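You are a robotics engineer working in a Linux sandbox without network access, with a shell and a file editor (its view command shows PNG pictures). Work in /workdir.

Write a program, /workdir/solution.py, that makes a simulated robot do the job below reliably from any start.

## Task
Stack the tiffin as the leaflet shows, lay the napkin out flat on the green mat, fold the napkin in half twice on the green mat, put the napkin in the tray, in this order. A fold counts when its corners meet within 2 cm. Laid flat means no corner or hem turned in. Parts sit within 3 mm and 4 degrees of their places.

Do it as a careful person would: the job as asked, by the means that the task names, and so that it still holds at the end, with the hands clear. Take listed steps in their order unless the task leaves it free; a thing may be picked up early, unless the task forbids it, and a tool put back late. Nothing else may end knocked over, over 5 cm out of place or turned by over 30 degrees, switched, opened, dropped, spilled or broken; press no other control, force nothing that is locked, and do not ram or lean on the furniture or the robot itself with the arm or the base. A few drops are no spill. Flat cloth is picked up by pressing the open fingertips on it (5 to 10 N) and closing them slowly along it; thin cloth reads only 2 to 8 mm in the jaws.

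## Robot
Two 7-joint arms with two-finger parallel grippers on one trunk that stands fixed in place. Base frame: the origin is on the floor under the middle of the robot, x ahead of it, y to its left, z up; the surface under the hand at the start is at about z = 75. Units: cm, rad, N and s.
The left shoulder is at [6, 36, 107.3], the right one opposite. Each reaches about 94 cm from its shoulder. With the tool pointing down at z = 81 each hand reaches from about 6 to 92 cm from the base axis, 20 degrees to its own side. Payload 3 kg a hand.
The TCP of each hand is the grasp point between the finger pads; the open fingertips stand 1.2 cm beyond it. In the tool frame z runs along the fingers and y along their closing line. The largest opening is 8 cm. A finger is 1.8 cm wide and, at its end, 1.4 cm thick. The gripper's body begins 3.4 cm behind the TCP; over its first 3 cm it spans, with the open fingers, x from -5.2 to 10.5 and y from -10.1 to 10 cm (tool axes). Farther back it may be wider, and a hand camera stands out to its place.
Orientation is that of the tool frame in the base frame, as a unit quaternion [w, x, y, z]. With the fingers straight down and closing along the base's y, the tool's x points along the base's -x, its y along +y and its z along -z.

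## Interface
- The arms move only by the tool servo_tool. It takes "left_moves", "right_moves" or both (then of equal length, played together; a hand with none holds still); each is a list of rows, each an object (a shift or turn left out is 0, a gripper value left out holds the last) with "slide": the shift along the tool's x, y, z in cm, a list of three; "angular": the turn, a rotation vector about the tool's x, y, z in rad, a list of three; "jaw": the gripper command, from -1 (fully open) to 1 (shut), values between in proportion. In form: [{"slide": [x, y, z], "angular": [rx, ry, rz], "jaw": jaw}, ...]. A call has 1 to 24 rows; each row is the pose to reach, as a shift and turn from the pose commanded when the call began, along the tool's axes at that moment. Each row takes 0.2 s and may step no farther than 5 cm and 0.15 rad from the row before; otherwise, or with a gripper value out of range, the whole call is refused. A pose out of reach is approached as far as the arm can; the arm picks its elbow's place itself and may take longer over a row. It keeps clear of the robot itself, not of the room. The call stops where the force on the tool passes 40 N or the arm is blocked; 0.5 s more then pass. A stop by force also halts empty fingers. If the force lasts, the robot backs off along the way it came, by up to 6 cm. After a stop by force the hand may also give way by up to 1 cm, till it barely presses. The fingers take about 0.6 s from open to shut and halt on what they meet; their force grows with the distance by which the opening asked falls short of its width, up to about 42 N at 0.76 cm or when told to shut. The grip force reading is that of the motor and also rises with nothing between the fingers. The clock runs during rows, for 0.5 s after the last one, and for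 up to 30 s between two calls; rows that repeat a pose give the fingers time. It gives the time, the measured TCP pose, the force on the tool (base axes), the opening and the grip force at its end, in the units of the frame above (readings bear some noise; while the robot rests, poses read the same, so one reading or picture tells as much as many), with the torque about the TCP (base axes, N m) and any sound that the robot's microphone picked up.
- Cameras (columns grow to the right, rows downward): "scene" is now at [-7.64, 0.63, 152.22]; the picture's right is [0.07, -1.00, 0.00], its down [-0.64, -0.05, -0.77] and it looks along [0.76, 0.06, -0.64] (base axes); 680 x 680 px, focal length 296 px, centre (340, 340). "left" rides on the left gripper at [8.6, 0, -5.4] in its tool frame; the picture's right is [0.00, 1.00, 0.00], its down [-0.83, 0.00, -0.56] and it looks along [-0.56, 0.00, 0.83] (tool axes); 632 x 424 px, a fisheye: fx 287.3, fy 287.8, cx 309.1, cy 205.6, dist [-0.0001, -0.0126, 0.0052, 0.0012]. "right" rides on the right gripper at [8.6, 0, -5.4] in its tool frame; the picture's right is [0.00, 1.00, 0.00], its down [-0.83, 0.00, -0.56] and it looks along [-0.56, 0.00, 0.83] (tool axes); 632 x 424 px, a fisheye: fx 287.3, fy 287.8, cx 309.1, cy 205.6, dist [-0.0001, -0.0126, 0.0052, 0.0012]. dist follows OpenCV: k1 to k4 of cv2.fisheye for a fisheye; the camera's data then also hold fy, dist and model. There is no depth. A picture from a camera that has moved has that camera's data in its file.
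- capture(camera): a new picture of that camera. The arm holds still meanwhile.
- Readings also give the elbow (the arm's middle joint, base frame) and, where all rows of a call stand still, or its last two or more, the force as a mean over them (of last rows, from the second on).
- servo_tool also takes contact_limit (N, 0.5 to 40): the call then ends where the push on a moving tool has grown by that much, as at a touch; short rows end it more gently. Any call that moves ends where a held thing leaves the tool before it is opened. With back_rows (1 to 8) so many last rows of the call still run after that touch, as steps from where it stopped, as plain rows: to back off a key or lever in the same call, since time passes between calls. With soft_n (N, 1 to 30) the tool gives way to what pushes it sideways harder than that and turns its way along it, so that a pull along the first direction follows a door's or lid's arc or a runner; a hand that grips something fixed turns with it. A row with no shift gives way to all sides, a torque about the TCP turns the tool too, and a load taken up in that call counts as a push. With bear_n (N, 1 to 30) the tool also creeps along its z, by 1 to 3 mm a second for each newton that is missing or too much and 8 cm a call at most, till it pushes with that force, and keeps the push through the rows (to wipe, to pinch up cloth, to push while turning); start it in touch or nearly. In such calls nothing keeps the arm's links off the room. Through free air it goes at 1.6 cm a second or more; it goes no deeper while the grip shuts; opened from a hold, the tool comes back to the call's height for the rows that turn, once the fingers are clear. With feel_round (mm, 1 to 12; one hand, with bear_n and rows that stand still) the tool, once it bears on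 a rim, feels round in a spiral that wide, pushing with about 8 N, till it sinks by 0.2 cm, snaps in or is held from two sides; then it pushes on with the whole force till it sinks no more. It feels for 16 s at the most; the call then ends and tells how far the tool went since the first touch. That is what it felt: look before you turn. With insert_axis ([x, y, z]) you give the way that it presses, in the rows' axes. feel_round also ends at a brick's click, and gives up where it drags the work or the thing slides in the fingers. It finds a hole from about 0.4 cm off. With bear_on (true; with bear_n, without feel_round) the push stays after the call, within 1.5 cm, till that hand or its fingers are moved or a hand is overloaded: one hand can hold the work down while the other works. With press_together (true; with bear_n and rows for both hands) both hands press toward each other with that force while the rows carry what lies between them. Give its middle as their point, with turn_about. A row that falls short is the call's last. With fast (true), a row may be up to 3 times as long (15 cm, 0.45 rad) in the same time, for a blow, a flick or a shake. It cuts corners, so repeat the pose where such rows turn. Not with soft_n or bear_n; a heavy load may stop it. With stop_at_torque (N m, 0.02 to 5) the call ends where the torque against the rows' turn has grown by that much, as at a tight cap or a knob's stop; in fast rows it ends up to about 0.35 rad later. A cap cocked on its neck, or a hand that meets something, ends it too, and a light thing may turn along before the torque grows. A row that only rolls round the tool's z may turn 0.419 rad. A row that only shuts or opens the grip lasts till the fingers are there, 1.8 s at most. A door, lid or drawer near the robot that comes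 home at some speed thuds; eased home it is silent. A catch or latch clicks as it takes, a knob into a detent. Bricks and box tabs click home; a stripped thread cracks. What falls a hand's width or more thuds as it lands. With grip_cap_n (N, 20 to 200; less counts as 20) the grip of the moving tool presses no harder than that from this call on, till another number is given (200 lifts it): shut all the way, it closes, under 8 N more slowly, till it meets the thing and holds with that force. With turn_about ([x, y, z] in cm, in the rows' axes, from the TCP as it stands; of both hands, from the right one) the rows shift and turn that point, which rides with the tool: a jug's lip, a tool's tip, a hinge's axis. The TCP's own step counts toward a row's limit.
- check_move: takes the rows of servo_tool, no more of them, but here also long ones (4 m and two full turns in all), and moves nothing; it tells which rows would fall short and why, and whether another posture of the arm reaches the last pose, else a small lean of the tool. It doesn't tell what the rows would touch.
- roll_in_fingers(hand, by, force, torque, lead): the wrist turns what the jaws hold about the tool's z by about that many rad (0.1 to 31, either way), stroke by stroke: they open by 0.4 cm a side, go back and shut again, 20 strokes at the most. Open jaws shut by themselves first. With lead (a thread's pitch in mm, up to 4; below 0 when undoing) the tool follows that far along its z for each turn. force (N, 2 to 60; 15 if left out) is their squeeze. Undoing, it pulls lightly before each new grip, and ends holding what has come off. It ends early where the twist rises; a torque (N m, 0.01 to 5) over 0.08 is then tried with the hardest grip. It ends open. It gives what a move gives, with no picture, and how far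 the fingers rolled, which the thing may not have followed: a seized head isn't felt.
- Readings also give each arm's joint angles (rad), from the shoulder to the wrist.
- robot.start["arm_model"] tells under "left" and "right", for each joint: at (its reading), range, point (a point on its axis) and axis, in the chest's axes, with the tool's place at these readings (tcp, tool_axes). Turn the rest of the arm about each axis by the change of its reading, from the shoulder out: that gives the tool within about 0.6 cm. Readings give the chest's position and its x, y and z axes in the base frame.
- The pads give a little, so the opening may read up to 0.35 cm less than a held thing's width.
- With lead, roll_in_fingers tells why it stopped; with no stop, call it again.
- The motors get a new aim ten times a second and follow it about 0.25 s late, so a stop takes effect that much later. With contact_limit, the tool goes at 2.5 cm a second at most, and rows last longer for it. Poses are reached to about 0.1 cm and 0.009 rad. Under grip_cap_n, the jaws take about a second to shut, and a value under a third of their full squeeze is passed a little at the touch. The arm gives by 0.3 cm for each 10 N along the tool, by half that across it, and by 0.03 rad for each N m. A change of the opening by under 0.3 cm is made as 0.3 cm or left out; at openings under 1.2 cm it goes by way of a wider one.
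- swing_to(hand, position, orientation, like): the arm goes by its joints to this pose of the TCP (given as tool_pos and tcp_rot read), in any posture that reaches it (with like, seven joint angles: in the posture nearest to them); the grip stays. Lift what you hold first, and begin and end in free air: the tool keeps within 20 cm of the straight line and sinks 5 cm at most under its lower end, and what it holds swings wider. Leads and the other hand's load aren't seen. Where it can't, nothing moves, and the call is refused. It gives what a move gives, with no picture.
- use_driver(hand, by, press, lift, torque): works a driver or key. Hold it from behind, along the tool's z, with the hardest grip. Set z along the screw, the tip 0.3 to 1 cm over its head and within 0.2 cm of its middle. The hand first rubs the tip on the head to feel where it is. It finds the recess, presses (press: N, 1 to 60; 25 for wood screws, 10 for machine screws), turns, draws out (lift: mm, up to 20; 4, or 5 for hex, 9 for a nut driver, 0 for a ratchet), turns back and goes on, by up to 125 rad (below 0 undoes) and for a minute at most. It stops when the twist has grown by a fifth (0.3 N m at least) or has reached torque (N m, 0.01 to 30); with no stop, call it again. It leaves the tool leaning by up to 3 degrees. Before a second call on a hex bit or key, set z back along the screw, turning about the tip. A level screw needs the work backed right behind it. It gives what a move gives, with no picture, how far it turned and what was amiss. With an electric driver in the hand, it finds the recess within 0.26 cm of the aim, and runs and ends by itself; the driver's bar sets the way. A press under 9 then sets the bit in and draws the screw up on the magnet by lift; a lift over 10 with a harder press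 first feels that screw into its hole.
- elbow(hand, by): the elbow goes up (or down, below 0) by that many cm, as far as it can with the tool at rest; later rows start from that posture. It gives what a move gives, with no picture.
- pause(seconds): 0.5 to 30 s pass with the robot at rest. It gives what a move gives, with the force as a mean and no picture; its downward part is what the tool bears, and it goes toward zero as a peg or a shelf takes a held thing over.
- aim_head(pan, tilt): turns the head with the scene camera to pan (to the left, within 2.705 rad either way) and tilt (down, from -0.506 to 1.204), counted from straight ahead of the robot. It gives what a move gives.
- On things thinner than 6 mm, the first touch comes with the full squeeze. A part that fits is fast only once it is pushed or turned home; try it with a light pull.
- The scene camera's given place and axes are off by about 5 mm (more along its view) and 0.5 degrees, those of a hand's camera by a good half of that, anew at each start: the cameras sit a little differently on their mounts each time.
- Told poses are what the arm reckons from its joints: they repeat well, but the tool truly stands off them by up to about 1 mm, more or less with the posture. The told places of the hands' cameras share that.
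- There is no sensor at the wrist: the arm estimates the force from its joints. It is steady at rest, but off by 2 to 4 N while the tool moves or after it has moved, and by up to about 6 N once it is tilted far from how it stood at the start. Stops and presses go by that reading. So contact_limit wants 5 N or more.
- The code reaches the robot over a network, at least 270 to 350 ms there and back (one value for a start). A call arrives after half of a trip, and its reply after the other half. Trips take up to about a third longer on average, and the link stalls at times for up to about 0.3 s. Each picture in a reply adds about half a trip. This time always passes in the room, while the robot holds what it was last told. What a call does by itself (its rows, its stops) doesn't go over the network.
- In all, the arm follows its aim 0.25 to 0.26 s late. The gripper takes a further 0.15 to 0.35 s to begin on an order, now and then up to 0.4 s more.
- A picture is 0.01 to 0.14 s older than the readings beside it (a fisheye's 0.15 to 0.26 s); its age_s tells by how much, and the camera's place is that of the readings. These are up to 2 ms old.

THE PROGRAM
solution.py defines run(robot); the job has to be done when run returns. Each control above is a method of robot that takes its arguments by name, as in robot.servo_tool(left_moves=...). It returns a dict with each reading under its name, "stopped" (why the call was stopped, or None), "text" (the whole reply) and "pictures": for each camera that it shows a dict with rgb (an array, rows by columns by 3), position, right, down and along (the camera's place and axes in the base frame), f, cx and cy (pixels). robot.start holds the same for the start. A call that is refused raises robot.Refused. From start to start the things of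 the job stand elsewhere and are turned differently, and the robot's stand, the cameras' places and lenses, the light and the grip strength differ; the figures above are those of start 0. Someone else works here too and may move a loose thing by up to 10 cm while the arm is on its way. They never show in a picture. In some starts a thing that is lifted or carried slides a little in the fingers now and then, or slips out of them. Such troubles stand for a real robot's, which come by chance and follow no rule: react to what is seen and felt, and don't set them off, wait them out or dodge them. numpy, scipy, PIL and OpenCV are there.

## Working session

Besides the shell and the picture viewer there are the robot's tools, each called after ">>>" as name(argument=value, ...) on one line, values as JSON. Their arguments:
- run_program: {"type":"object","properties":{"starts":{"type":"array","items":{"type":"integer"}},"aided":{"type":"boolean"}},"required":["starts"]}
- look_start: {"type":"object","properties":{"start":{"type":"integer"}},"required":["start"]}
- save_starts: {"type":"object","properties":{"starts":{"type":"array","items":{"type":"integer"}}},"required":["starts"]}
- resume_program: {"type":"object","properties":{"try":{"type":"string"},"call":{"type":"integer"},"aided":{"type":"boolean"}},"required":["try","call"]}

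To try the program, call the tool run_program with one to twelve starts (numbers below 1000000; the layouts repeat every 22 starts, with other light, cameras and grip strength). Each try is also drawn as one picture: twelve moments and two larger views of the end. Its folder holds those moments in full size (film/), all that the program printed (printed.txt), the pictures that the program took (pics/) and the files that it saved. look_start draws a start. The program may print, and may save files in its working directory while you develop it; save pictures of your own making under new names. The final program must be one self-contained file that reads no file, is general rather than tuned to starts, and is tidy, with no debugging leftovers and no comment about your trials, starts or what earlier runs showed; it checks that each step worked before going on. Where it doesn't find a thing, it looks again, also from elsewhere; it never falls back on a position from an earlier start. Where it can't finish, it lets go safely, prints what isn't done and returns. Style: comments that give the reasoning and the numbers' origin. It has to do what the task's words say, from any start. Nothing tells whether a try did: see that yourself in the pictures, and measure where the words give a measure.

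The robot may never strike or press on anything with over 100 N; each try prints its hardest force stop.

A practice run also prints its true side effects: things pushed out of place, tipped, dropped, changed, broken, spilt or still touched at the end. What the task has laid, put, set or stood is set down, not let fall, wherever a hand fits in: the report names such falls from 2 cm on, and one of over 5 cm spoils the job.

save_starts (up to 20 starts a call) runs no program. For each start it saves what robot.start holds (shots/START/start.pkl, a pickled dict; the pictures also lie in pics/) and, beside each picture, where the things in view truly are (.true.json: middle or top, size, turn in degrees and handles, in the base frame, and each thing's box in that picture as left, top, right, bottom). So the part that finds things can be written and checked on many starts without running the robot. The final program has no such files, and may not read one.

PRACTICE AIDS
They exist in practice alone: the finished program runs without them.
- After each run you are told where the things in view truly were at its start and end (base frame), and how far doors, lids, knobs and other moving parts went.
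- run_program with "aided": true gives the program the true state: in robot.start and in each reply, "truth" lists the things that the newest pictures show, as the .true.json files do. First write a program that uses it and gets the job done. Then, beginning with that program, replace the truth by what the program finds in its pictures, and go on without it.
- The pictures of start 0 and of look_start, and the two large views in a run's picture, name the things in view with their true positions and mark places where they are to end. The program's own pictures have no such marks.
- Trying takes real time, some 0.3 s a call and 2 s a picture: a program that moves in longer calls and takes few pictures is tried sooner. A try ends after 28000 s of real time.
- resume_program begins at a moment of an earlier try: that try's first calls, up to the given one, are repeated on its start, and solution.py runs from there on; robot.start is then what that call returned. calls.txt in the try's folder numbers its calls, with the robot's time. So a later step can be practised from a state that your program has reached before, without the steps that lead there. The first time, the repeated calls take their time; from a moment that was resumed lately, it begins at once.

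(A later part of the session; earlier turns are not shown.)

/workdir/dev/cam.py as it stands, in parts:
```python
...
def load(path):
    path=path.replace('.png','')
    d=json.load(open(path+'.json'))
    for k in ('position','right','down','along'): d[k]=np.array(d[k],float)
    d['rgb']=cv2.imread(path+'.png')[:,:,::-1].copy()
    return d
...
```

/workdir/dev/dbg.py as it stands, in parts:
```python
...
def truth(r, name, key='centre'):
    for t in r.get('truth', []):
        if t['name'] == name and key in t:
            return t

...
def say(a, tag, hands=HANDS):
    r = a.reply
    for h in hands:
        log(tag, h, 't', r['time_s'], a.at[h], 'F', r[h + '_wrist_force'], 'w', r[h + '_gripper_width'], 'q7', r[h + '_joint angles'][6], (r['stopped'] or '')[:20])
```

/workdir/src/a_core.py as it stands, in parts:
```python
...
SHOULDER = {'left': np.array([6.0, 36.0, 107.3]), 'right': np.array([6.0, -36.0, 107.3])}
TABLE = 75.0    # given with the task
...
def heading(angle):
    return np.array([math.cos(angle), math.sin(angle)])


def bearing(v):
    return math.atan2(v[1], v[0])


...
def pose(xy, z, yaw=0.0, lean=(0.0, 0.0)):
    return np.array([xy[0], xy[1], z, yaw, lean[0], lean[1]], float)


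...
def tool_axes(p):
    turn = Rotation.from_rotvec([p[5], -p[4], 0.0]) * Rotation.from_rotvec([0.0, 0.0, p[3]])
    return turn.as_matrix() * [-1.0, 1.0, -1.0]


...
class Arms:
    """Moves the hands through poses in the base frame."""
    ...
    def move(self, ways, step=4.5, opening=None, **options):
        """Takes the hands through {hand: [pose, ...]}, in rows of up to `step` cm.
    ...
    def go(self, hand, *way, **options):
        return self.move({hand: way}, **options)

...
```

View /workdir/v/a.png

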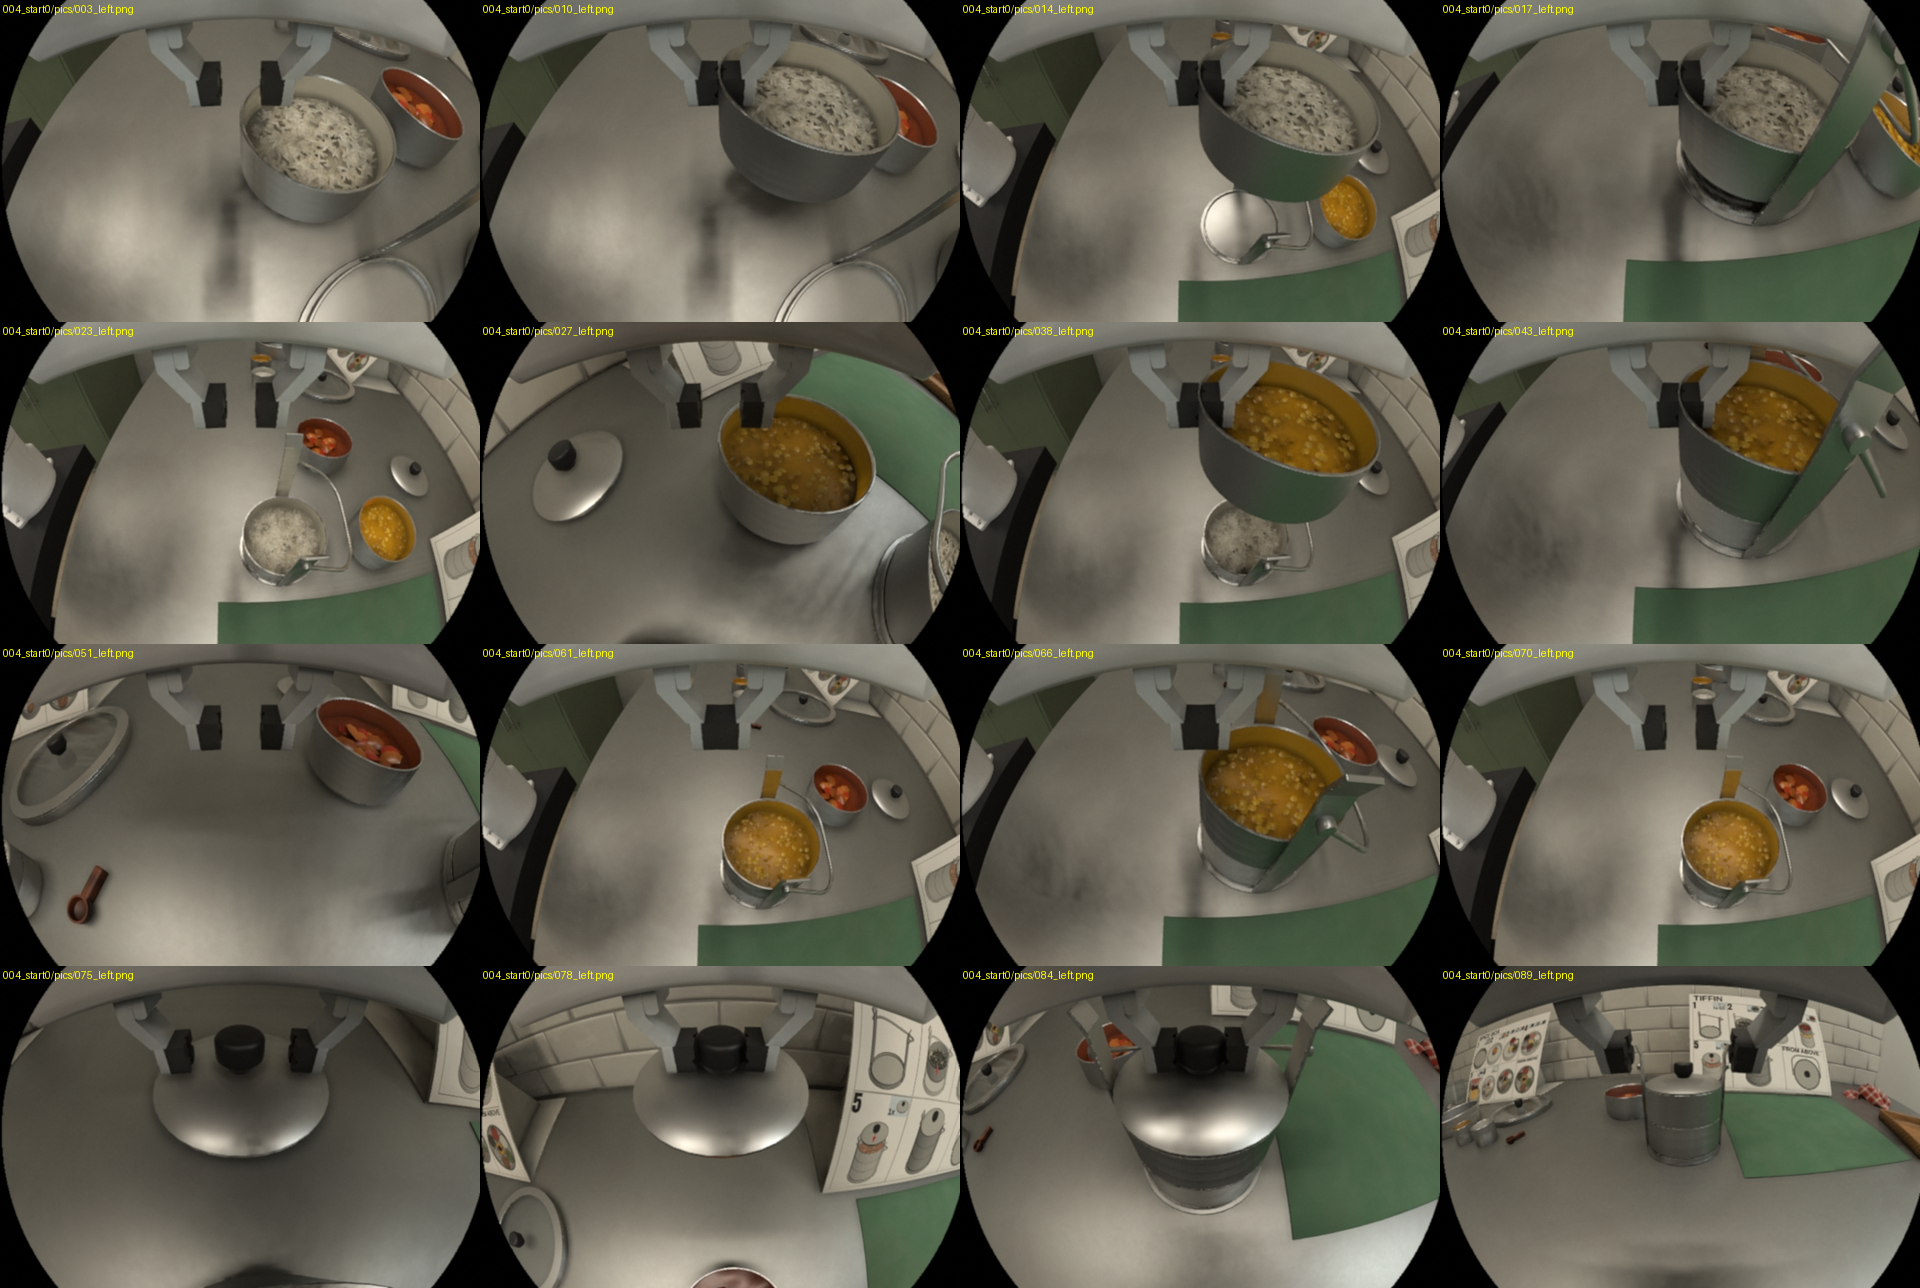

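```bash
cd /workdir && python3 - <<'EOF'
import pickle,numpy as np
S=pickle.load(open('shots/0/start.pkl','rb'))
for h in ('left','right'):
    m=S['arm_model'][h]
    print(h, {k:(v if k!='joints' else None) for k,v in m.items()} if isinstance(m,dict) else m)
    if isinstance(m,dict) and 'joints' in m:
        for j in m['joints']: print('  ',j)
print({k:(v if k!='rgb' else v.shape) for k,v in S['pictures']['left'].items()})
import glob,json
for f in sorted(glob.glob('runs/004_start0/pics/*left.true.json')):
    print(f[-22:],[t['centre'] for t in json.load(open(f))['things'] if t['name']=='stew tin' and 'centre' in t])
print(json.load(open('shots/0/pics/000_scene.true.json'))['things'])
EOF
cat runs/004_start0/printed.txt | head -80 | cut -c1-170
```

```text
left {'at': [0.02478, -0.02199, -0.00297, 2.16176, 0.0, 1.00164, 0.02234], 'range': [[-2.86234, 2.86234], [-1.72788, 1.72788], [-2.86234, 2.86234], [0.10472, 3.03687], [-2.86234, 2.86234], [-0.57596, 3.12414], [-3.64774, 2.07694]], 'point': [[6.0, 36.0, 0.0], [6.0, 36.0, 0.0], [5.3, 36.02, 31.59], [13.55, 35.84, 31.77], [50.34, 35.03, 18.04], [50.34, 35.03, 18.04], [59.14, 34.84, 7.34]], 'axis': [[0.0, 0.0, -1.0], [0.0249, 0.9997, 0.0], [0.0221, -0.0005, -0.9998], [0.0218, 0.9998, -0.0001], [-0.8423, 0.0184, 0.5388], [0.0219, 0.9998, 0.0], [-0.0002, 0.0, 1.0]], 'slides': [False, False, False, False, False, False, False], 'tcp': [59.14, 34.84, -2.66], 'tool_axes': [[-1.0, -0.0005, -0.0002], [-0.0005, 1.0, 0.0], [0.0002, 0.0, -1.0]]}
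right {'at': [0.34243, 0.00157, 0.06981, 2.10871, -0.00052, 1.03184, 0.4119], 'range': [[-2.86234, 2.86234], [-1.72788, 1.72788], [-2.86234, 2.86234], [0.10472, 3.03687], [-2.86234, 2.86234], [-0.57596, 3.12414], [-3.64774, 2.07694]], 'point': [[6.0, -36.0, 0.0], [6.0, -36.0, 0.0], [6.05, -35.98, 31.6], [13.61, -32.68, 31.59], [47.67, -17.77, 18.94], [47.67, -17.77, 18.94], [55.73, -14.25, 8.24]], 'axis': [[0.0, 0.0, 1.0], [-0.3358, 0.9419, 0.0], [0.0015, 0.0005, 1.0], [-0.4008, 0.9162, 0.0001], [0.7861, 0.3439, -0.5137], [-0.401, 0.9161, -0.0003], [-0.0003, -0.0005, -1.0]], 'slides': [False, False, False, False, False, False, False], 'tcp': [55.73, -14.25, -1.76], 'tool_axes': [[-1.0, -0.0008, 0.0003], [-0.0008, 1.0, -0.0005], [-0.0003, -0.0005, -1.0]]}
{'position': array([ 50.54,  34.89, 110.09]), 'right': array([-0.0017,  1.    ,  0.0015]), 'down': array([8.265e-01, 6.000e-04, 5.630e-01]), 'along': array([ 0.563 ,  0.0022, -0.8265]), 'f': 287.3, 'cx': 309.1, 'cy': 205.6, 'fy': 287.8, 'dist': array([-0.0001, -0.0126,  0.0052,  0.0012]), 'model': 'fisheye', 'age_s': 0.174, 'rgb': (424, 632, 3)}
[{'name': 'rice tin', 'centre': [54.9, 39.4, 77.3], 'size': [9.6, 9.6, 4.6], 'yaw': -90.0, 'tilt': 0, 'foot_top_z': [75.0, 79.6], 'box': [220, 373, 252, 403]}, {'name': 'dal tin', 'centre': [72.2, 27.0, 77.3], 'size': [9.6, 9.6, 4.6], 'yaw': -91.0, 'tilt': 0, 'foot_top_z': [75.0, 79.6], 'box': [271, 341, 298, 367]}, {'name': 'stew tin', 'centre': [66.4, 43.2, 77.3], 'size': [9.6, 9.6, 4.6], 'yaw': -89.0, 'tilt': 0, 'foot_top_z': [75.0, 79.6], 'box': [222, 350, 252, 375]}, {'name': 'tiffin lid', 'centre': [85.0, 38.6, 76.7], 'size': [9.6, 9.6, 3.5], 'yaw': -87.0, 'tilt': 0, 'foot_top_z': [75.0, 78.5], 'box': [252, 327, 276, 343]}, {'name': 'napkin', 'centre': [84.3, -33.9, 76.7],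 'corners': [[74.8, -33.7, 75.4], [80.8, -43.4, 76.9], [91.6, -40.3, 75.1], [87.9, -24.3, 75.5]], 'top_z': 80.7, 'own_corners': [[83.0, -24.0, 75.3], [88.5, -30.8, 75.1], [91.6, -40.3, 75.1], [76.8, -33.1, 75.1]], 'lies_open': 0.26, 'box': [418, 331, 472, 361]}, {'name': 'green mat', 'top': [66.5, 2.5, 75.2], 'size': [34.8, 32.4], 'yaw': 90.0}, {'name': 'tray', 'top': [56.5, -30.0, 75.5], 'size': [19.8, 19.8], 'yaw': -106.0}, {'name': 'tiffin carrier', 'centre': [58.7, 27.0, 82.0], 'size': [11.3, 11.7, 14.0], 'yaw': -90.0, 'tilt': 0, 'foot_top_z': [75.0, 89.0], 'box': [252, 355, 292, 399]}, {'name': 'tray', 'centre': [56.5, -30.0, 76.4], 'size': [21.0, 21.0, 2.8], 'yaw': -106.0, 'tilt': 0, 'foot_top_z': [75.0, 77.8], 'box': [411, 366, 486, 435]}, {'name': 'spice scoop', 'centre': [59.0, 58.0, 75.5], 'size': [4.4, 2.0, 1.0], 'yaw': -20.0, 'tilt': 0, 'foot_top_z': [75.0, 76.1], 'box': [183, 374, 195, 384]}, {'name': 'salt cup', 'centre': [58.0, 66.5, 77.0], 'size': [5.6, 5.6, 4.0], 'yaw': -90.0, 'tilt': 0, 'foot_top_z': [75.0, 79.0], 'box': [151, 368, 173, 387]}]
<class 'list'> {'name': 'rice tin', 'centre': [54.9, 39.4, 77.3], 'size': [9.6, 9.6, 4.6], 'yaw': -90.0, 'tilt': 0, 'foot_top_z': [75.0, 79.6]}
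   TRUE rice tin [54.9, 39.4, 77.3] 0 [75.0, 79.6] -90.0
down t 7.5 pos [50.16, 39.39, 79.17] F [0.9, 1.5, -0.3] T [-0.18, 0.09, 0.04] w 1.98 gf 0.1 stop None
shut t 9.4 pos [50.15, 39.39, 79.18] F [0.5, 1.2, -0.4] T [-0.18, 0.04, 0.0] w 0.25 gf 42.2 stop None
   TRUE rice tin [54.8, 39.4, 77.3] 0 [75.0, 79.6] -90.0
lift t 11.7 pos [50.19, 39.42, 82.97] F [1.3, 0.3, -4.9] T [-0.13, 0.27, -0.01] w 0.25 gf 41.8 stop None
   TRUE rice tin [54.8, 39.4, 81.1] 0 [78.7, 83.4] -90.0
over t 16.8 pos [53.26, 26.99, 95.95] F [0.2, 0.6, -2.1] T [-0.19, 0.21, 0.04] w 0.25 gf 41.3 stop None
   TRUE rice tin [57.9, 27.0, 94.1] 0 [91.8, 96.4] -90.0
   TRUE tiffin carrier [58.7, 27.0, 82.0] 0 [75.0, 89.0] -90.0
near t 24.1 pos [53.3, 27.0, 81.08] F [-0.2, 0.0, -0.7] T [-0.11, 0.12, 0.12] w 0.25 gf 42.2 stop None
   TRUE rice tin [57.9, 27.0, 79.2] 0 [76.9, 81.5] -90.0
   TRUE tiffin carrier [58.7, 27.0, 82.0] 0 [75.0, 89.0] -90.0
touch t 27.9 pos [53.33, 27.01, 79.45] F [0.1, -0.5, 0.5] T [-0.01, 0.15, 0.16] w 0.25 gf 41.7 stop stopped in row 12 (left hand): the force on the tool changed by as muc
   TRUE rice tin [58.0, 27.0, 77.6] 0 [75.3, 79.9] -90.0
   TRUE tiffin carrier [58.6, 27.0, 82.0] 0 [75.0, 89.0] -90.0
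open t 30.2 pos [53.33, 27.01, 79.45] F [0.0, -0.5, 0.4] T [0.02, 0.12, 0.17] w 1.46 gf 0.2 stop None
   TRUE rice tin [58.0, 27.0, 77.6] 0 [75.3, 79.9] -90.0
   TRUE tiffin carrier [58.6, 27.0, 82.0] 0 [75.0, 89.0] -90.0
   TRUE dal tin [72.2, 27.0, 77.3] 0 [75.0, 79.6] -91.0
down t 42.4 pos [75.49, 30.26, 79.1] F [0.1, -1.3, -0.2] T [0.12, -0.01, 0.01] w 1.95 gf 0.0 stop None
shut t 44.2 pos [75.5, 30.27, 79.12] F [-0.1, -0.9, -0.2] T [0.09, -0.05, -0.02] w 0.15 gf 42.1 stop None
   TRUE dal tin [72.2, 27.0, 77.3] 0 [75.0, 79.6] -90.0
lift t 46.5 pos [75.49, 30.31, 82.92] F [0.4, 0.6, -3.5] T [0.03, -0.09, 0.09] w 0.15 gf 41.9 stop None
   TRUE dal tin [72.2, 27.0, 81.1] 0 [78.8, 83.4] -90.0
over t 54.9 pos [53.34, 26.91, 96.02] F [1.0, 0.4, -3.8] T [-0.04, 0.19, 0.01] w 0.15 gf 42.1 stop None
   TRUE dal tin [58.0, 27.0, 94.1] 1 [91.8, 96.5] 45.0
   TRUE tiffin carrier [58.6, 27.0, 82.0] 0 [75.0, 89.0] -90.0
near t 60.8 pos [53.26, 26.99, 85.09] F [0.9, 1.2, -2.3] T [-0.15, 0.23, 0.13] w 0.15 gf 41.8 stop None
   TRUE dal tin [57.9, 27.0, 83.3] 1 [80.9, 85.6] 45.0
   TRUE tiffin carrier [58.6, 27.0, 82.0] 0 [75.0, 89.0] -90.0
touch t 64.6 pos [53.29, 26.99, 83.33] F [1.7, 1.0, -1.4] T [-0.13, 0.28, 0.05] w 0.15 gf 41.9 stop stopped in row 12 (left hand): the force on the tool changed by as muc
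   TRUE dal tin [58.0, 27.0, 81.5] 0 [79.2, 83.8] 45.0
   TRUE tiffin carrier [58.6, 27.0, 82.0] 0 [75.0, 89.0] -90.0
open t 67.2 pos [53.31, 26.99, 83.31] F [1.3, 0.9, 0.5] T [-0.16, 0.19, 0.03] w 1.46 gf 0.0 stop None
   TRUE dal tin [57.9, 27.0, 81.5] 0 [79.2, 83.8] 45.0
   TRUE tiffin carrier [58.6, 27.0, 82.0] 0 [75.0, 89.0] -90.0
   TRUE stew tin [70.8, 37.6, 77.3] 0 [75.0, 79.6] -84.0
down t 77.8 pos [66.45, 47.87, 79.2] F [1.3, 0.1, -0.7] T [-0.14, 0.14, 0.09] w 1.98 gf 0.1 stop None
shut t 79.5 pos [66.44, 47.87, 79.2] F [1.2, 0.1, -0.8] T [-0.13, 0.15, 0.1] w 0.0 gf 32.6 stop None
   TRUE stew tin [70.8, 37.6, 77.3] 0 [75.0, 79.6] -84.0
lift t 81.7 pos [66.4, 47.86, 82.94] F [1.2, 1.9, -2.5] T [-0.28, 0.1, 0.02] w 0.0 gf 32.2 stop None
   TRUE stew tin [70.8, 37.6, 77.3] 0 [75.0, 79.6] -84.0
over t 88.7 pos [53.28, 26.88, 95.95] F [0.4, 1.1, -1.4] T [-0.15, 0.03, 0.08] w 0.0 gf 32.6 stop None
   TRUE stew tin [70.8, 37.6, 77.3] 0 [75.0, 79.6] -84.0
   TRUE tiffin carrier [58.6, 27.0, 82.0] 0 [75.0, 89.0] -90.0
near t 92.8 pos [53.32, 26.98, 88.95] F [0.5, -1.3, 0.1] T [0.15, 0.16, 0.26] w 0.0 gf 32.4 stop None
   TRUE stew tin [70.8, 37.6, 77.3] 0 [75.0, 79.6] -84.0
   TRUE tiffin carrier [58.6, 27.0, 82.0] 0 [75.0, 89.0] -90.0
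touch t 96.6 pos [53.35, 26.98, 86.76] F [0.9, 1.4, 2.0] T [-0.18, 0.2, 0.11] w 0.0 gf 32.6 stop None
   TRUE stew tin [70.8, 37.6, 77.3] 0 [75.0, 79.6] -84.0
   TRUE tiffin carrier [58.6, 27.0, 82.0] 0 [75.0, 89.0] -90.0
open t 98.8 pos [53.36, 26.96, 86.76] F [1.7, 0.7, 0.9] T [-0.04, 0.23, 0.1] w 1.49 gf 0.0 stop None
   TRUE stew tin [70.8, 37.6, 77.3] 0 [75.0, 79.6] -84.0
   TRUE tiffin carrier [58.6, 27.0, 82.0] 0 [75.0, 89.0] -90.0
down t 113.0 pos [84.99, 38.54, 77.93] F [0.1, 0.2, -0.2] T [-0.12, 0.01, 0.12] w 4.99 gf 0.0 stop None
   TRUE tiffin lid [85.0, 38.6, 76.7] 0 [75.0, 78.5] -87.0
shut t 115.5 pos [84.99, 38.54, 78.01] F [0.2, -0.4, 1.0] T [-0.17, -0.03, 0.09] w 2.33 gf 41.9 stop None
   TRUE tiffin lid [85.1, 38.5, 94.7] 1 [92.9, 96.5] -87.0
touch t 131.4 pos [58.01, 26.98, 86.12] F [1.9, -0.9, -0.9] T [-0.03, 0.16, -0.06] w 2.29 gf 41.8 stop stopped in row 12 (left hand): the force on the tool changed by as 
   TRUE tiffin lid [58.0, 27.0, 84.9] 1 [83.1, 86.7] -87.0
   TRUE rice tin [58.0, 27.0, 77.6] 0 [75.3, 79.9] -90.0
   TRUE dal tin [58.0, 27.0, 81.5] 0 [79.2, 83.8] 45.0
   TRUE stew tin [70.8, 37.6, 77.3] 0 [75.0, 79.6] -84.0
   TRUE tiffin lid [58.0, 27.0, 84.8] 0 [83.1, 86.6] -87.0
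   TRUE tiffin carrier [58.6, 27.0, 82.0] 0 [75.0, 89.0] -90.0
```

```bash
cd /workdir && cat > src/b_camera.py <<'EOF'


# ---------------------------------------------------------------- cameras

CAMERA = np.array([8.6, 0.0, -5.4])     # a hand's camera in its tool frame
CAMERA_TILT = math.atan2(0.56, 0.83)    # it looks this far across the fingers


def stretch(hand, p):
    """Distance from shoulder to wrist, which is 71.9 for a straight arm.

    By the arm model the wrist lies 21 cm behind the TCP and 8.8 cm off the tool's axis.
    """
    fingers = tool_axes(p)[:, 2]
    d = p[:3] - 21.0 * fingers - SHOULDER[hand]
    along = d @ fingers
    return math.hypot(along, math.sqrt(max(d @ d - along ** 2, 0.0)) - 8.8)


def azimuth(hand, xy):
    return bearing(np.asarray(xy)[:2] - SHOULDER[hand][:2])


def view_pose(hand, target, height, turn=0.0, back=0.0):
    """A pose with the camera `height` over the table and `back` short of the target, or as near as it gets.

    The fingers hide what lies over 15 degrees ahead of the camera's axis, so it aims 10 degrees beyond.
    """
    yaw = azimuth(hand, target) + turn
    for back in np.arange(back, 45.0):
        p = pose((0, 0), 0, yaw, heading(yaw) * (math.atan2(back, height) + 0.17 - CAMERA_TILT))
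        p[:3] = np.r_[target[:2] - back * heading(yaw), TABLE + height] - tool_axes(p) @ CAMERA
        if stretch(hand, p) < 69.5:
            break
    return p
EOF
cat > dev/x2.py <<'EOF'

def run(robot):
    a = Arms(robot)
    mat = np.array(truth(robot.start, 'green mat', 'top')['top'][:2])
    cap = lambda h: robot.capture(camera=h)
    a.move({'left': [view_pose('left', np.array([64, 8.0]), 38, 0, 14)], 'right': [pose((38, -55), 104)]}, opening=8); cap('left'); say(a, 'v')
    a.go('left', view_pose('left', mat, 30, -0.9, 9)); cap('left'); say(a, 'v', ['left'])
    a.go('left', view_pose('left', mat, 30, 1.1, 9)); cap('left'); say(a, 'v', ['left'])
    a.go('left', view_pose('left', mat + (0, 33), 32, 1.2, 8)); cap('left'); say(a, 'v', ['left'])
    a.go('left', view_pose('left', mat + (-8.5, 24.5), 28, 0, 0)); cap('left'); say(a, 'v', ['left'])
    a.move({'left': [pose((38, 58), 104)], 'right': [view_pose('right', mat, 32, 0.9, 9)]}); cap('right'); say(a, 'v')
    a.go('right', view_pose('right', mat, 36, -0.3, 6)); cap('right'); say(a, 'v', ['right'])
    a.go('right', view_pose('right', mat + (3, -33), 32, -1.2, 8)); cap('right'); say(a, 'v', ['right'])
    a.go('right', view_pose('right', mat + (17, -36), 24, 0, 8)); cap('right'); say(a, 'v', ['right'])
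EOF
cat src/a_core.py src/b_camera.py dev/dbg.py dev/x2.py > solution.py
```

```text
(no output)
```

>>> run_program(starts=[0,1,3,5,6,7,10,12,13,16,19,21], aided=true)

```text
start 0: the program ran to its end; ended at 37 s after 18 calls; force stops 0; side effects: none; picture: runs/039_start0/film.png
truly, at the start (base frame, cm): rice tin middle [54.9, 39.4, 77.3], turned -90.0 degrees; dal tin middle [72.2, 27.0, 77.3], turned -91.0 degrees; stew tin middle [66.4, 43.2, 77.3], turned -89.0 degrees; tiffin lid middle [85.0, 38.6, 76.7], turned -87.0 degrees; napkin middle [84.3, -33.9, 76.7], its own corners [[83.0, -24.0, 75.3], [88.5, -30.8, 75.1], [91.6, -40.3, 75.1], [76.8, -33.1, 75.1]], 26% lying open; green mat top [66.5, 2.5, 75.2], turned 90.0 degrees; tray top [56.5, -30.0, 75.5], turned -106.0 degrees; tiffin carrier middle [58.7, 27.0, 82.0], turned -90.0 degrees; tray middle [56.5, -30.0, 76.4], turned -106.0 degrees; spice scoop middle [59.0, 58.0, 75.5], turned -20.0 degrees; salt cup middle [58.0, 66.5, 77.0], turned -90.0 degrees
truly, at the end (base frame, cm): rice tin middle [54.9, 39.4, 77.3], turned -90.0 degrees; dal tin middle [72.2, 27.0, 77.3], turned -91.0 degrees; stew tin middle [66.4, 43.2, 77.3], turned -89.0 degrees; tiffin lid middle [85.0, 38.6, 76.7], turned -87.0 degrees; napkin middle [84.3, -33.9, 76.7], its own corners [[83.0, -24.0, 75.3], [88.5, -30.8, 75.1], [91.6, -40.3, 75.1], [76.8, -33.1, 75.1]], 26% lying open; green mat top [66.5, 2.5, 75.2], turned 90.0 degrees; tray top [56.5, -30.0, 75.5], turned -106.0 degrees; tray middle [56.5, -30.0, 76.4], turned -106.0 degrees; salt cup middle [58.0, 66.5, 77.0], turned -90.0 degrees; spice scoop middle [59.0, 58.0, 75.5], turned -20.0 degrees; turmeric cup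 middle [58.0, 75.5, 77.0], turned -90.0 degrees; tiffin leaflet middle [93.7, 4.5, 88.3], turned -90.0 degrees

start 1: the program ran to its end; ended at 35 s after 18 calls; force stops 0; side effects: none; picture: runs/039_start1/film.png
truly, at the start (base frame, cm): rice tin middle [45.2, 27.4, 77.3], turned -92.0 degrees; dal tin middle [71.8, 16.8, 77.3], turned -92.0 degrees; stew tin middle [69.9, 31.5, 77.3], turned -76.0 degrees; tiffin lid middle [84.2, 28.3, 76.7], turned -78.0 degrees; napkin middle [84.4, -43.9, 76.7], its own corners [[83.0, -34.0, 75.3], [88.5, -40.8, 75.1], [91.6, -50.3, 75.1], [76.8, -43.1, 75.1]], 26% lying open; green mat top [66.6, -7.5, 75.2], turned 90.0 degrees; tray top [60.5, -39.4, 75.5], turned -93.0 degrees; tiffin carrier middle [58.7, 17.0, 82.0], turned -90.0 degrees; tray middle [60.5, -39.4, 76.4], turned -93.0 degrees; tiffin leaflet middle [93.7, -5.5, 88.3], turned -90.0 degrees; spice scoop middle [59.0, 48.0, 75.5], turned -20.0 degrees
truly, at the end (base frame, cm): rice tin middle [45.2, 27.4, 77.3], turned -92.0 degrees; dal tin middle [71.8, 16.8, 77.3], turned -92.0 degrees; stew tin middle [69.9, 31.5, 77.3], turned -76.0 degrees; tiffin lid middle [84.2, 28.3, 76.7], turned -78.0 degrees; napkin middle [84.4, -43.9, 76.7], its own corners [[83.0, -34.0, 75.3], [88.5, -40.8, 75.1], [91.6, -50.3, 75.1], [76.8, -43.1, 75.1]], 26% lying open; green mat top [66.6, -7.5, 75.2], turned 90.0 degrees; tray top [60.5, -39.4, 75.5], turned -93.0 degrees; tray middle [60.5, -39.4, 76.4], turned -93.0 degrees; salt cup middle [58.0, 56.5, 77.0], turned -90.0 degrees; turmeric cup middle [58.0, 65.5, 77.0], turned -90.0 degrees; spice scoop middle [59.0, 48.0, 75.5], turned -20.0 degrees; tiffin leaflet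 middle [93.7, -5.5, 88.3], turned -90.0 degrees

start 3: the program ran to its end; ended at 37 s after 18 calls; force stops 0; side effects: none; picture: runs/039_start3/film.png
truly, at the start (base frame, cm): rice tin middle [53.2, 43.3, 77.3], turned -68.0 degrees; dal tin middle [71.3, 28.1, 77.3], turned -91.0 degrees; stew tin middle [69.2, 44.3, 77.3], turned -98.0 degrees; tiffin lid middle [86.0, 34.3, 76.7], turned -83.0 degrees; napkin middle [84.3, -33.9, 76.7], its own corners [[83.0, -24.0, 75.3], [88.5, -30.8, 75.1], [91.6, -40.3, 75.1], [76.8, -33.1, 75.1]], 26% lying open; green mat top [66.5, 2.5, 75.2], turned 90.0 degrees; tray top [59.9, -28.2, 75.5], turned -92.0 degrees; tiffin carrier middle [58.7, 27.0, 82.0], turned -90.0 degrees; tray middle [59.9, -28.2, 76.4], turned -92.0 degrees; tiffin leaflet middle [93.7, 4.5, 88.3], turned -90.0 degrees; spice scoop middle [59.0, 58.0, 75.5], turned -20.0 degrees
truly, at the end (base frame, cm): rice tin middle [53.2, 43.3, 77.3], turned -68.0 degrees; dal tin middle [71.3, 28.1, 77.3], turned -91.0 degrees; stew tin middle [69.2, 44.3, 77.3], turned -98.0 degrees; tiffin lid middle [86.0, 34.3, 76.7], turned -83.0 degrees; napkin middle [84.3, -33.9, 76.7], its own corners [[83.0, -24.0, 75.3], [88.5, -30.8, 75.1], [91.6, -40.3, 75.1], [76.8, -33.1, 75.1]], 26% lying open; green mat top [66.5, 2.5, 75.2], turned 90.0 degrees; tray top [59.9, -28.2, 75.5], turned -92.0 degrees; tray middle [59.9, -28.2, 76.4], turned -92.0 degrees; salt cup middle [58.0, 66.5, 77.0], turned -90.0 degrees; spice scoop middle [59.0, 58.0, 75.5], turned -20.0 degrees; turmeric cup middle [58.0, 75.5, 77.0], turned -90.0 degrees; tiffin leaflet middle [93.7, 4.5, 88.3], turned -90.0 degrees

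start 5: the program ran to its end; ended at 38 s after 18 calls; force stops 0; side effects: none; picture: runs/039_start5/film.png
truly, at the start (base frame, cm): rice tin middle [52.0, 44.4, 77.3], turned -82.0 degrees; dal tin middle [71.5, 28.4, 77.3], turned -91.0 degrees; stew tin middle [71.7, 40.2, 77.3], turned -88.0 degrees; tiffin lid middle [84.1, 31.9, 76.7], turned -94.0 degrees; napkin middle [84.3, -33.9, 76.7], its own corners [[83.0, -24.0, 75.3], [88.5, -30.8, 75.1], [91.6, -40.3, 75.1], [76.8, -33.1, 75.1]], 26% lying open; green mat top [66.5, 2.5, 75.2], turned 90.0 degrees; tray top [60.7, -29.5, 75.5], turned -99.0 degrees; tiffin carrier middle [58.7, 27.0, 82.0], turned -90.0 degrees; tray middle [60.7, -29.5, 76.4], turned -99.0 degrees; tiffin leaflet middle [92.6, 3.9, 88.3], turned -90.0 degrees
truly, at the end (base frame, cm): rice tin middle [52.0, 44.4, 77.3], turned -82.0 degrees; dal tin middle [71.5, 28.4, 77.3], turned -91.0 degrees; stew tin middle [71.7, 40.2, 77.3], turned -88.0 degrees; tiffin lid middle [84.1, 31.9, 76.7], turned -94.0 degrees; napkin middle [84.3, -33.9, 76.7], its own corners [[83.0, -24.0, 75.3], [88.5, -30.8, 75.1], [91.6, -40.3, 75.1], [76.8, -33.1, 75.1]], 26% lying open; green mat top [66.5, 2.5, 75.2], turned 90.0 degrees; tray top [60.7, -29.5, 75.5], turned -99.0 degrees; tray middle [60.7, -29.5, 76.4], turned -99.0 degrees; salt cup middle [58.0, 66.5, 77.0], turned -90.0 degrees; spice scoop middle [59.0, 58.0, 75.5], turned -20.0 degrees; turmeric cup middle [58.0, 75.5, 77.0], turned -90.0 degrees; tiffin leaflet middle [92.6, 3.9, 88.3], turned -90.0 degrees

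start 6: the program ran to its end; ended at 37 s after 18 calls; force stops 0; side effects: none; picture: runs/039_start6/film.png
truly, at the start (base frame, cm): rice tin middle [54.4, 50.8, 77.3], turned -113.0 degrees; dal tin middle [72.5, 37.0, 77.3], turned -90.0 degrees; stew tin middle [68.7, 54.4, 77.3], turned -95.0 degrees; tiffin lid middle [86.0, 46.8, 76.7], turned -118.0 degrees; napkin middle [84.3, -23.9, 76.7], its own corners [[83.0, -14.0, 75.3], [88.5, -20.8, 75.1], [91.6, -30.3, 75.1], [76.8, -23.1, 75.1]], 26% lying open; green mat top [66.5, 12.5, 75.2], turned 90.0 degrees; tray top [58.6, -17.7, 75.5], turned -87.0 degrees; tiffin carrier middle [58.7, 37.0, 82.0], turned -90.0 degrees; tray middle [58.6, -17.7, 76.4], turned -87.0 degrees
truly, at the end (base frame, cm): rice tin middle [54.4, 50.8, 77.3], turned -113.0 degrees; dal tin middle [72.5, 37.0, 77.3], turned -90.0 degrees; stew tin middle [68.7, 54.4, 77.3], turned -95.0 degrees; tiffin lid middle [86.0, 46.8, 76.7], turned -118.0 degrees; napkin middle [84.3, -23.9, 76.7], its own corners [[83.0, -14.0, 75.3], [88.5, -20.8, 75.1], [91.6, -30.3, 75.1], [76.8, -23.1, 75.1]], 26% lying open; green mat top [66.5, 12.5, 75.2], turned 90.0 degrees; tray top [58.6, -17.7, 75.5], turned -87.0 degrees; tray middle [58.6, -17.7, 76.4], turned -87.0 degrees; spice scoop middle [59.0, 68.0, 75.5], turned -20.0 degrees; salt cup middle [58.0, 76.5, 77.0], turned -90.0 degrees; tiffin carrier middle [58.7, 37.0, 82.0], turned -90.0 degrees; tiffin leaflet middle [92.9, 15.8, 88.3], turned -88.0 degrees; turmeric cup middle [58.0, 85.5, 77.0], turned -90.0 degrees

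start 7: the program ran to its end; ended at 35 s after 18 calls; force stops 0; side effects: none; picture: runs/039_start7/film.png
truly, at the start (base frame, cm): rice tin middle [54.2, 51.7, 77.3], turned -97.0 degrees; dal tin middle [72.5, 37.0, 77.3], turned -90.0 degrees; stew tin middle [68.6, 53.9, 77.3], turned -72.0 degrees; tiffin lid middle [84.0, 49.1, 76.7], turned -97.0 degrees; napkin middle [84.3, -23.9, 76.7], its own corners [[83.0, -14.0, 75.3], [88.5, -20.8, 75.1], [91.6, -30.3, 75.1], [76.8, -23.1, 75.1]], 26% lying open; green mat top [66.5, 12.5, 75.2], turned 90.0 degrees; tray top [52.4, -21.6, 75.5], turned -118.0 degrees; tiffin carrier middle [58.7, 37.0, 82.0], turned -90.0 degrees; tray middle [52.4, -21.6, 76.4], turned -118.0 degrees; spice scoop middle [59.0, 68.0, 75.5], turned -20.0 degrees
truly, at the end (base frame, cm): rice tin middle [54.2, 51.7, 77.3], turned -97.0 degrees; dal tin middle [72.5, 37.0, 77.3], turned -90.0 degrees; stew tin middle [68.6, 53.9, 77.3], turned -72.0 degrees; tiffin lid middle [84.0, 49.1, 76.7], turned -97.0 degrees; napkin middle [84.3, -23.9, 76.7], its own corners [[83.0, -14.0, 75.3], [88.5, -20.8, 75.1], [91.6, -30.3, 75.1], [76.8, -23.1, 75.1]], 26% lying open; green mat top [66.5, 12.5, 75.2], turned 90.0 degrees; tray top [52.4, -21.6, 75.5], turned -118.0 degrees; tray middle [52.4, -21.6, 76.4], turned -118.0 degrees; spice scoop middle [59.0, 68.0, 75.5], turned -20.0 degrees; salt cup middle [58.0, 76.5, 77.0], turned -90.0 degrees; tiffin carrier middle [58.7, 37.0, 82.0], turned -90.0 degrees; tiffin leaflet middle [92.8, 15.9, 88.3], turned -89.0 degrees; turmeric cup middle [58.0, 85.5, 77.0], turned -90.0 degrees

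start 10: the program ran to its end; ended at 36 s after 18 calls; force stops 0; side effects: none; picture: runs/039_start10/film.png
truly, at the start (base frame, cm): rice tin middle [44.8, 36.0, 77.3], turned -104.0 degrees; dal tin middle [71.4, 27.9, 77.3], turned -87.0 degrees; stew tin middle [64.9, 40.9, 77.3], turned -107.0 degrees; tiffin lid middle [81.0, 39.8, 76.7], turned -93.0 degrees; napkin middle [84.3, -33.9, 76.7], its own corners [[83.0, -24.0, 75.3], [88.5, -30.8, 75.1], [91.6, -40.3, 75.1], [76.8, -33.1, 75.1]], 26% lying open; green mat top [66.5, 2.5, 75.2], turned 90.0 degrees; tray top [56.2, -30.4, 75.5], turned -97.0 degrees; tray middle [56.2, -30.4, 76.4], turned -97.0 degrees; tiffin carrier middle [58.7, 27.0, 82.0], turned -90.0 degrees; tiffin leaflet middle [93.2, 4.2, 88.3], turned -90.0 degrees
truly, at the end (base frame, cm): rice tin middle [44.8, 36.0, 77.3], turned -104.0 degrees; dal tin middle [71.4, 27.9, 77.3], turned -87.0 degrees; stew tin middle [64.9, 40.9, 77.3], turned -107.0 degrees; tiffin lid middle [81.0, 39.8, 76.7], turned -93.0 degrees; napkin middle [84.3, -33.9, 76.7], its own corners [[83.0, -24.0, 75.3], [88.5, -30.8, 75.1], [91.6, -40.3, 75.1], [76.8, -33.1, 75.1]], 26% lying open; green mat top [66.5, 2.5, 75.2], turned 90.0 degrees; tray top [56.2, -30.4, 75.5], turned -97.0 degrees; tray middle [56.2, -30.4, 76.4], turned -97.0 degrees; salt cup middle [58.0, 66.5, 77.0], turned -90.0 degrees; spice scoop middle [59.0, 58.0, 75.5], turned -20.0 degrees; turmeric cup middle [58.0, 75.5, 77.0], turned -90.0 degrees; tiffin leaflet middle [93.2, 4.2, 88.3], turned -90.0 degrees

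start 12: the program ran to its end; ended at 37 s after 18 calls; force stops 0; side effects: none; picture: runs/039_start12/film.png
truly, at the start (base frame, cm): rice tin middle [45.5, 41.8, 77.3], turned -103.0 degrees; dal tin middle [72.0, 36.9, 77.3], turned -94.0 degrees; stew tin middle [65.0, 52.2, 77.3], turned -55.0 degrees; tiffin lid middle [85.8, 45.4, 76.7], turned -125.0 degrees; napkin middle [84.3, -23.9, 76.7], its own corners [[83.0, -14.0, 75.3], [88.5, -20.9, 75.1], [91.6, -30.3, 75.1], [76.7, -23.1, 75.1]], 26% lying open; green mat top [66.5, 12.5, 75.2], turned 90.0 degrees; tray top [57.9, -19.8, 75.5], turned -97.0 degrees; tray middle [57.9, -19.8, 76.4], turned -97.0 degrees; tiffin carrier middle [58.7, 37.0, 82.0], turned -90.0 degrees
truly, at the end (base frame, cm): rice tin middle [45.5, 41.8, 77.3], turned -103.0 degrees; dal tin middle [72.0, 36.9, 77.3], turned -94.0 degrees; stew tin middle [65.0, 52.2, 77.3], turned -55.0 degrees; tiffin lid middle [85.8, 45.4, 76.7], turned -125.0 degrees; napkin middle [84.3, -23.9, 76.7], its own corners [[83.0, -14.0, 75.3], [88.5, -20.9, 75.1], [91.6, -30.3, 75.1], [76.7, -23.1, 75.1]], 26% lying open; green mat top [66.5, 12.5, 75.2], turned 90.0 degrees; tray top [57.9, -19.8, 75.5], turned -97.0 degrees; tray middle [57.9, -19.8, 76.4], turned -97.0 degrees; spice scoop middle [59.1, 68.0, 75.5], turned -20.0 degrees; salt cup middle [58.1, 76.5, 77.0], turned -90.0 degrees; tiffin carrier middle [58.7, 37.0, 82.0], turned -90.0 degrees; tiffin leaflet middle [93.7, 14.5, 88.3], turned -90.0 degrees; turmeric cup middle [58.1, 85.5, 77.0], turned -90.0 degrees

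start 13: the program ran to its end; ended at 38 s after 18 calls; force stops 0; side effects: none; picture: runs/039_start13/film.png
truly, at the start (base frame, cm): rice tin middle [56.9, 41.1, 77.3], turned -65.0 degrees; dal tin middle [72.1, 27.1, 77.3], turned -92.0 degrees; stew tin middle [71.7, 43.6, 77.3], turned -87.0 degrees; tiffin lid middle [84.9, 37.3, 76.7], turned -71.0 degrees; napkin middle [84.3, -33.9, 76.7], its own corners [[83.0, -24.0, 75.3], [88.5, -30.9, 75.1], [91.6, -40.3, 75.1], [76.7, -33.1, 75.1]], 26% lying open; green mat top [66.5, 2.5, 75.2], turned 90.0 degrees; tray top [57.4, -31.5, 75.5], turned -71.0 degrees; tray middle [57.4, -31.5, 76.4], turned -71.0 degrees; salt cup middle [58.1, 66.5, 77.0], turned -90.0 degrees; turmeric cup middle [58.1, 75.5, 77.0], turned -90.0 degrees; spice scoop middle [59.1, 58.0, 75.5], turned -20.0 degrees; tiffin leaflet middle [92.8, 5.2, 88.3], turned -90.0 degrees
truly, at the end (base frame, cm): rice tin middle [56.9, 41.1, 77.3], turned -65.0 degrees; dal tin middle [72.1, 27.1, 77.3], turned -92.0 degrees; stew tin middle [71.7, 43.6, 77.3], turned -87.0 degrees; tiffin lid middle [84.9, 37.3, 76.7], turned -71.0 degrees; napkin middle [84.3, -33.9, 76.7], its own corners [[83.0, -24.0, 75.3], [88.5, -30.9, 75.1], [91.6, -40.3, 75.1], [76.7, -33.1, 75.1]], 26% lying open; green mat top [66.5, 2.5, 75.2], turned 90.0 degrees; tray top [57.4, -31.5, 75.5], turned -71.0 degrees; tray middle [57.4, -31.5, 76.4], turned -71.0 degrees; salt cup middle [58.1, 66.5, 77.0], turned -90.0 degrees; spice scoop middle [59.1, 58.0, 75.5], turned -20.0 degrees; turmeric cup middle [58.1, 75.5, 77.0], turned -90.0 degrees; tiffin leaflet middle [92.8, 5.2, 88.3], turned -90.0 degrees

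start 16: the program ran to its end; ended at 36 s after 18 calls; force stops 0; side effects: none; picture: runs/039_start16/film.png
truly, at the start (base frame, cm): rice tin middle [45.0, 51.1, 77.3], turned -113.0 degrees; dal tin middle [71.7, 37.2, 77.3], turned -92.0 degrees; stew tin middle [66.4, 53.2, 77.3], turned -100.0 degrees; tiffin lid middle [80.6, 49.7, 76.7], turned -98.0 degrees; napkin middle [84.3, -23.9, 76.7], its own corners [[83.0, -14.0, 75.3], [88.5, -20.9, 75.1], [91.6, -30.3, 75.1], [76.7, -23.1, 75.1]], 26% lying open; green mat top [66.5, 12.5, 75.2], turned 90.0 degrees; tray top [60.8, -19.5, 75.5], turned -96.0 degrees; tiffin carrier middle [58.7, 37.0, 82.0], turned -90.0 degrees; spice scoop middle [59.1, 68.0, 75.5], turned -20.0 degrees; tray middle [60.8, -19.5, 76.4], turned -96.0 degrees
truly, at the end (base frame, cm): rice tin middle [45.0, 51.1, 77.3], turned -113.0 degrees; dal tin middle [71.7, 37.2, 77.3], turned -92.0 degrees; stew tin middle [66.4, 53.2, 77.3], turned -100.0 degrees; tiffin lid middle [80.6, 49.7, 76.7], turned -98.0 degrees; napkin middle [84.3, -23.9, 76.7], its own corners [[83.0, -14.0, 75.3], [88.5, -20.9, 75.1], [91.6, -30.3, 75.1], [76.7, -23.1, 75.1]], 26% lying open; green mat top [66.5, 12.5, 75.2], turned 90.0 degrees; tray top [60.8, -19.5, 75.5], turned -96.0 degrees; tray middle [60.8, -19.5, 76.4], turned -96.0 degrees; spice scoop middle [59.1, 68.0, 75.5], turned -20.0 degrees; salt cup middle [58.1, 76.5, 77.0], turned -90.0 degrees; tiffin carrier middle [58.7, 37.0, 82.0], turned -90.0 degrees; tiffin leaflet middle [93.7, 14.5, 88.3], turned -90.0 degrees; turmeric cup middle [58.1, 85.5, 77.0], turned -90.0 degrees

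start 19: the program ran to its end; ended at 37 s after 18 calls; force stops 0; side effects: none; picture: runs/039_start19/film.png
truly, at the start (base frame, cm): rice tin middle [54.1, 61.7, 77.3], turned -89.0 degrees; dal tin middle [72.5, 47.0, 77.3], turned -90.0 degrees; stew tin middle [66.6, 62.6, 77.3], turned -98.0 degrees; tiffin lid middle [79.9, 61.8, 76.7], turned -96.0 degrees; napkin middle [84.3, -13.9, 76.7], its own corners [[83.0, -4.0, 75.3], [88.5, -10.8, 75.1], [91.6, -20.3, 75.1], [76.8, -13.1, 75.1]], 26% lying open; green mat top [66.5, 22.5, 75.2], turned 90.0 degrees; tray top [54.8, -12.6, 75.5], turned -121.0 degrees; tray middle [54.8, -12.6, 76.4], turned -121.0 degrees; spice scoop middle [59.0, 78.0, 75.5], turned -20.0 degrees; salt cup middle [58.0, 86.5, 77.0], turned -90.0 degrees
truly, at the end (base frame, cm): rice tin middle [54.1, 61.7, 77.3], turned -89.0 degrees; dal tin middle [72.5, 47.0, 77.3], turned -90.0 degrees; stew tin middle [66.6, 62.6, 77.3], turned -98.0 degrees; tiffin lid middle [79.9, 61.8, 76.7], turned -96.0 degrees; napkin middle [84.3, -13.9, 76.7], its own corners [[83.0, -4.0, 75.3], [88.5, -10.8, 75.1], [91.6, -20.3, 75.1], [76.8, -13.1, 75.1]], 26% lying open; green mat top [66.5, 22.5, 75.2], turned 90.0 degrees; tray top [54.8, -12.6, 75.5], turned -121.0 degrees; tray middle [54.8, -12.6, 76.4], turned -121.0 degrees; tiffin carrier middle [58.7, 47.0, 82.0], turned -90.0 degrees; spice scoop middle [59.0, 78.0, 75.5], turned -20.0 degrees; tiffin leaflet middle [93.1, 24.2, 88.3], turned -88.0 degrees; salt cup middle [58.0, 86.5, 77.0], turned -90.0 degrees

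start 21: the program ran to its end; ended at 36 s after 18 calls; force stops 0; side effects: none; picture: runs/039_start21/film.png
truly, at the start (base frame, cm): rice tin middle [54.2, 42.7, 77.3], turned -75.0 degrees; dal tin middle [71.7, 27.8, 77.3], turned -84.0 degrees; stew tin middle [68.4, 41.6, 77.3], turned -68.0 degrees; tiffin lid middle [84.0, 33.4, 76.7], turned -91.0 degrees; napkin middle [84.3, -33.9, 76.7], its own corners [[83.0, -24.0, 75.3], [88.5, -30.8, 75.1], [91.6, -40.3, 75.1], [76.8, -33.1, 75.1]], 26% lying open; green mat top [66.5, 2.5, 75.2], turned 90.0 degrees; tray top [58.2, -30.9, 75.5], turned -67.0 degrees; tiffin carrier middle [58.7, 27.0, 82.0], turned -90.0 degrees; tray middle [58.2, -30.9, 76.4], turned -67.0 degrees; spice scoop middle [59.0, 58.0, 75.5], turned -20.0 degrees
truly, at the end (base frame, cm): rice tin middle [54.2, 42.7, 77.3], turned -75.0 degrees; dal tin middle [71.7, 27.8, 77.3], turned -84.0 degrees; stew tin middle [68.4, 41.6, 77.3], turned -68.0 degrees; tiffin lid middle [84.0, 33.4, 76.7], turned -91.0 degrees; napkin middle [84.3, -33.9, 76.7], its own corners [[83.0, -24.0, 75.3], [88.5, -30.8, 75.1], [91.6, -40.3, 75.1], [76.8, -33.1, 75.1]], 26% lying open; green mat top [66.5, 2.5, 75.2], turned 90.0 degrees; tray top [58.2, -30.9, 75.5], turned -67.0 degrees; tray middle [58.2, -30.9, 76.4], turned -67.0 degrees; salt cup middle [58.0, 66.5, 77.0], turned -90.0 degrees; spice scoop middle [59.0, 58.0, 75.5], turned -20.0 degrees; turmeric cup middle [58.0, 75.5, 77.0], turned -90.0 degrees; tiffin leaflet middle [92.8, 4.8, 88.3], turned -89.0 degrees
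```

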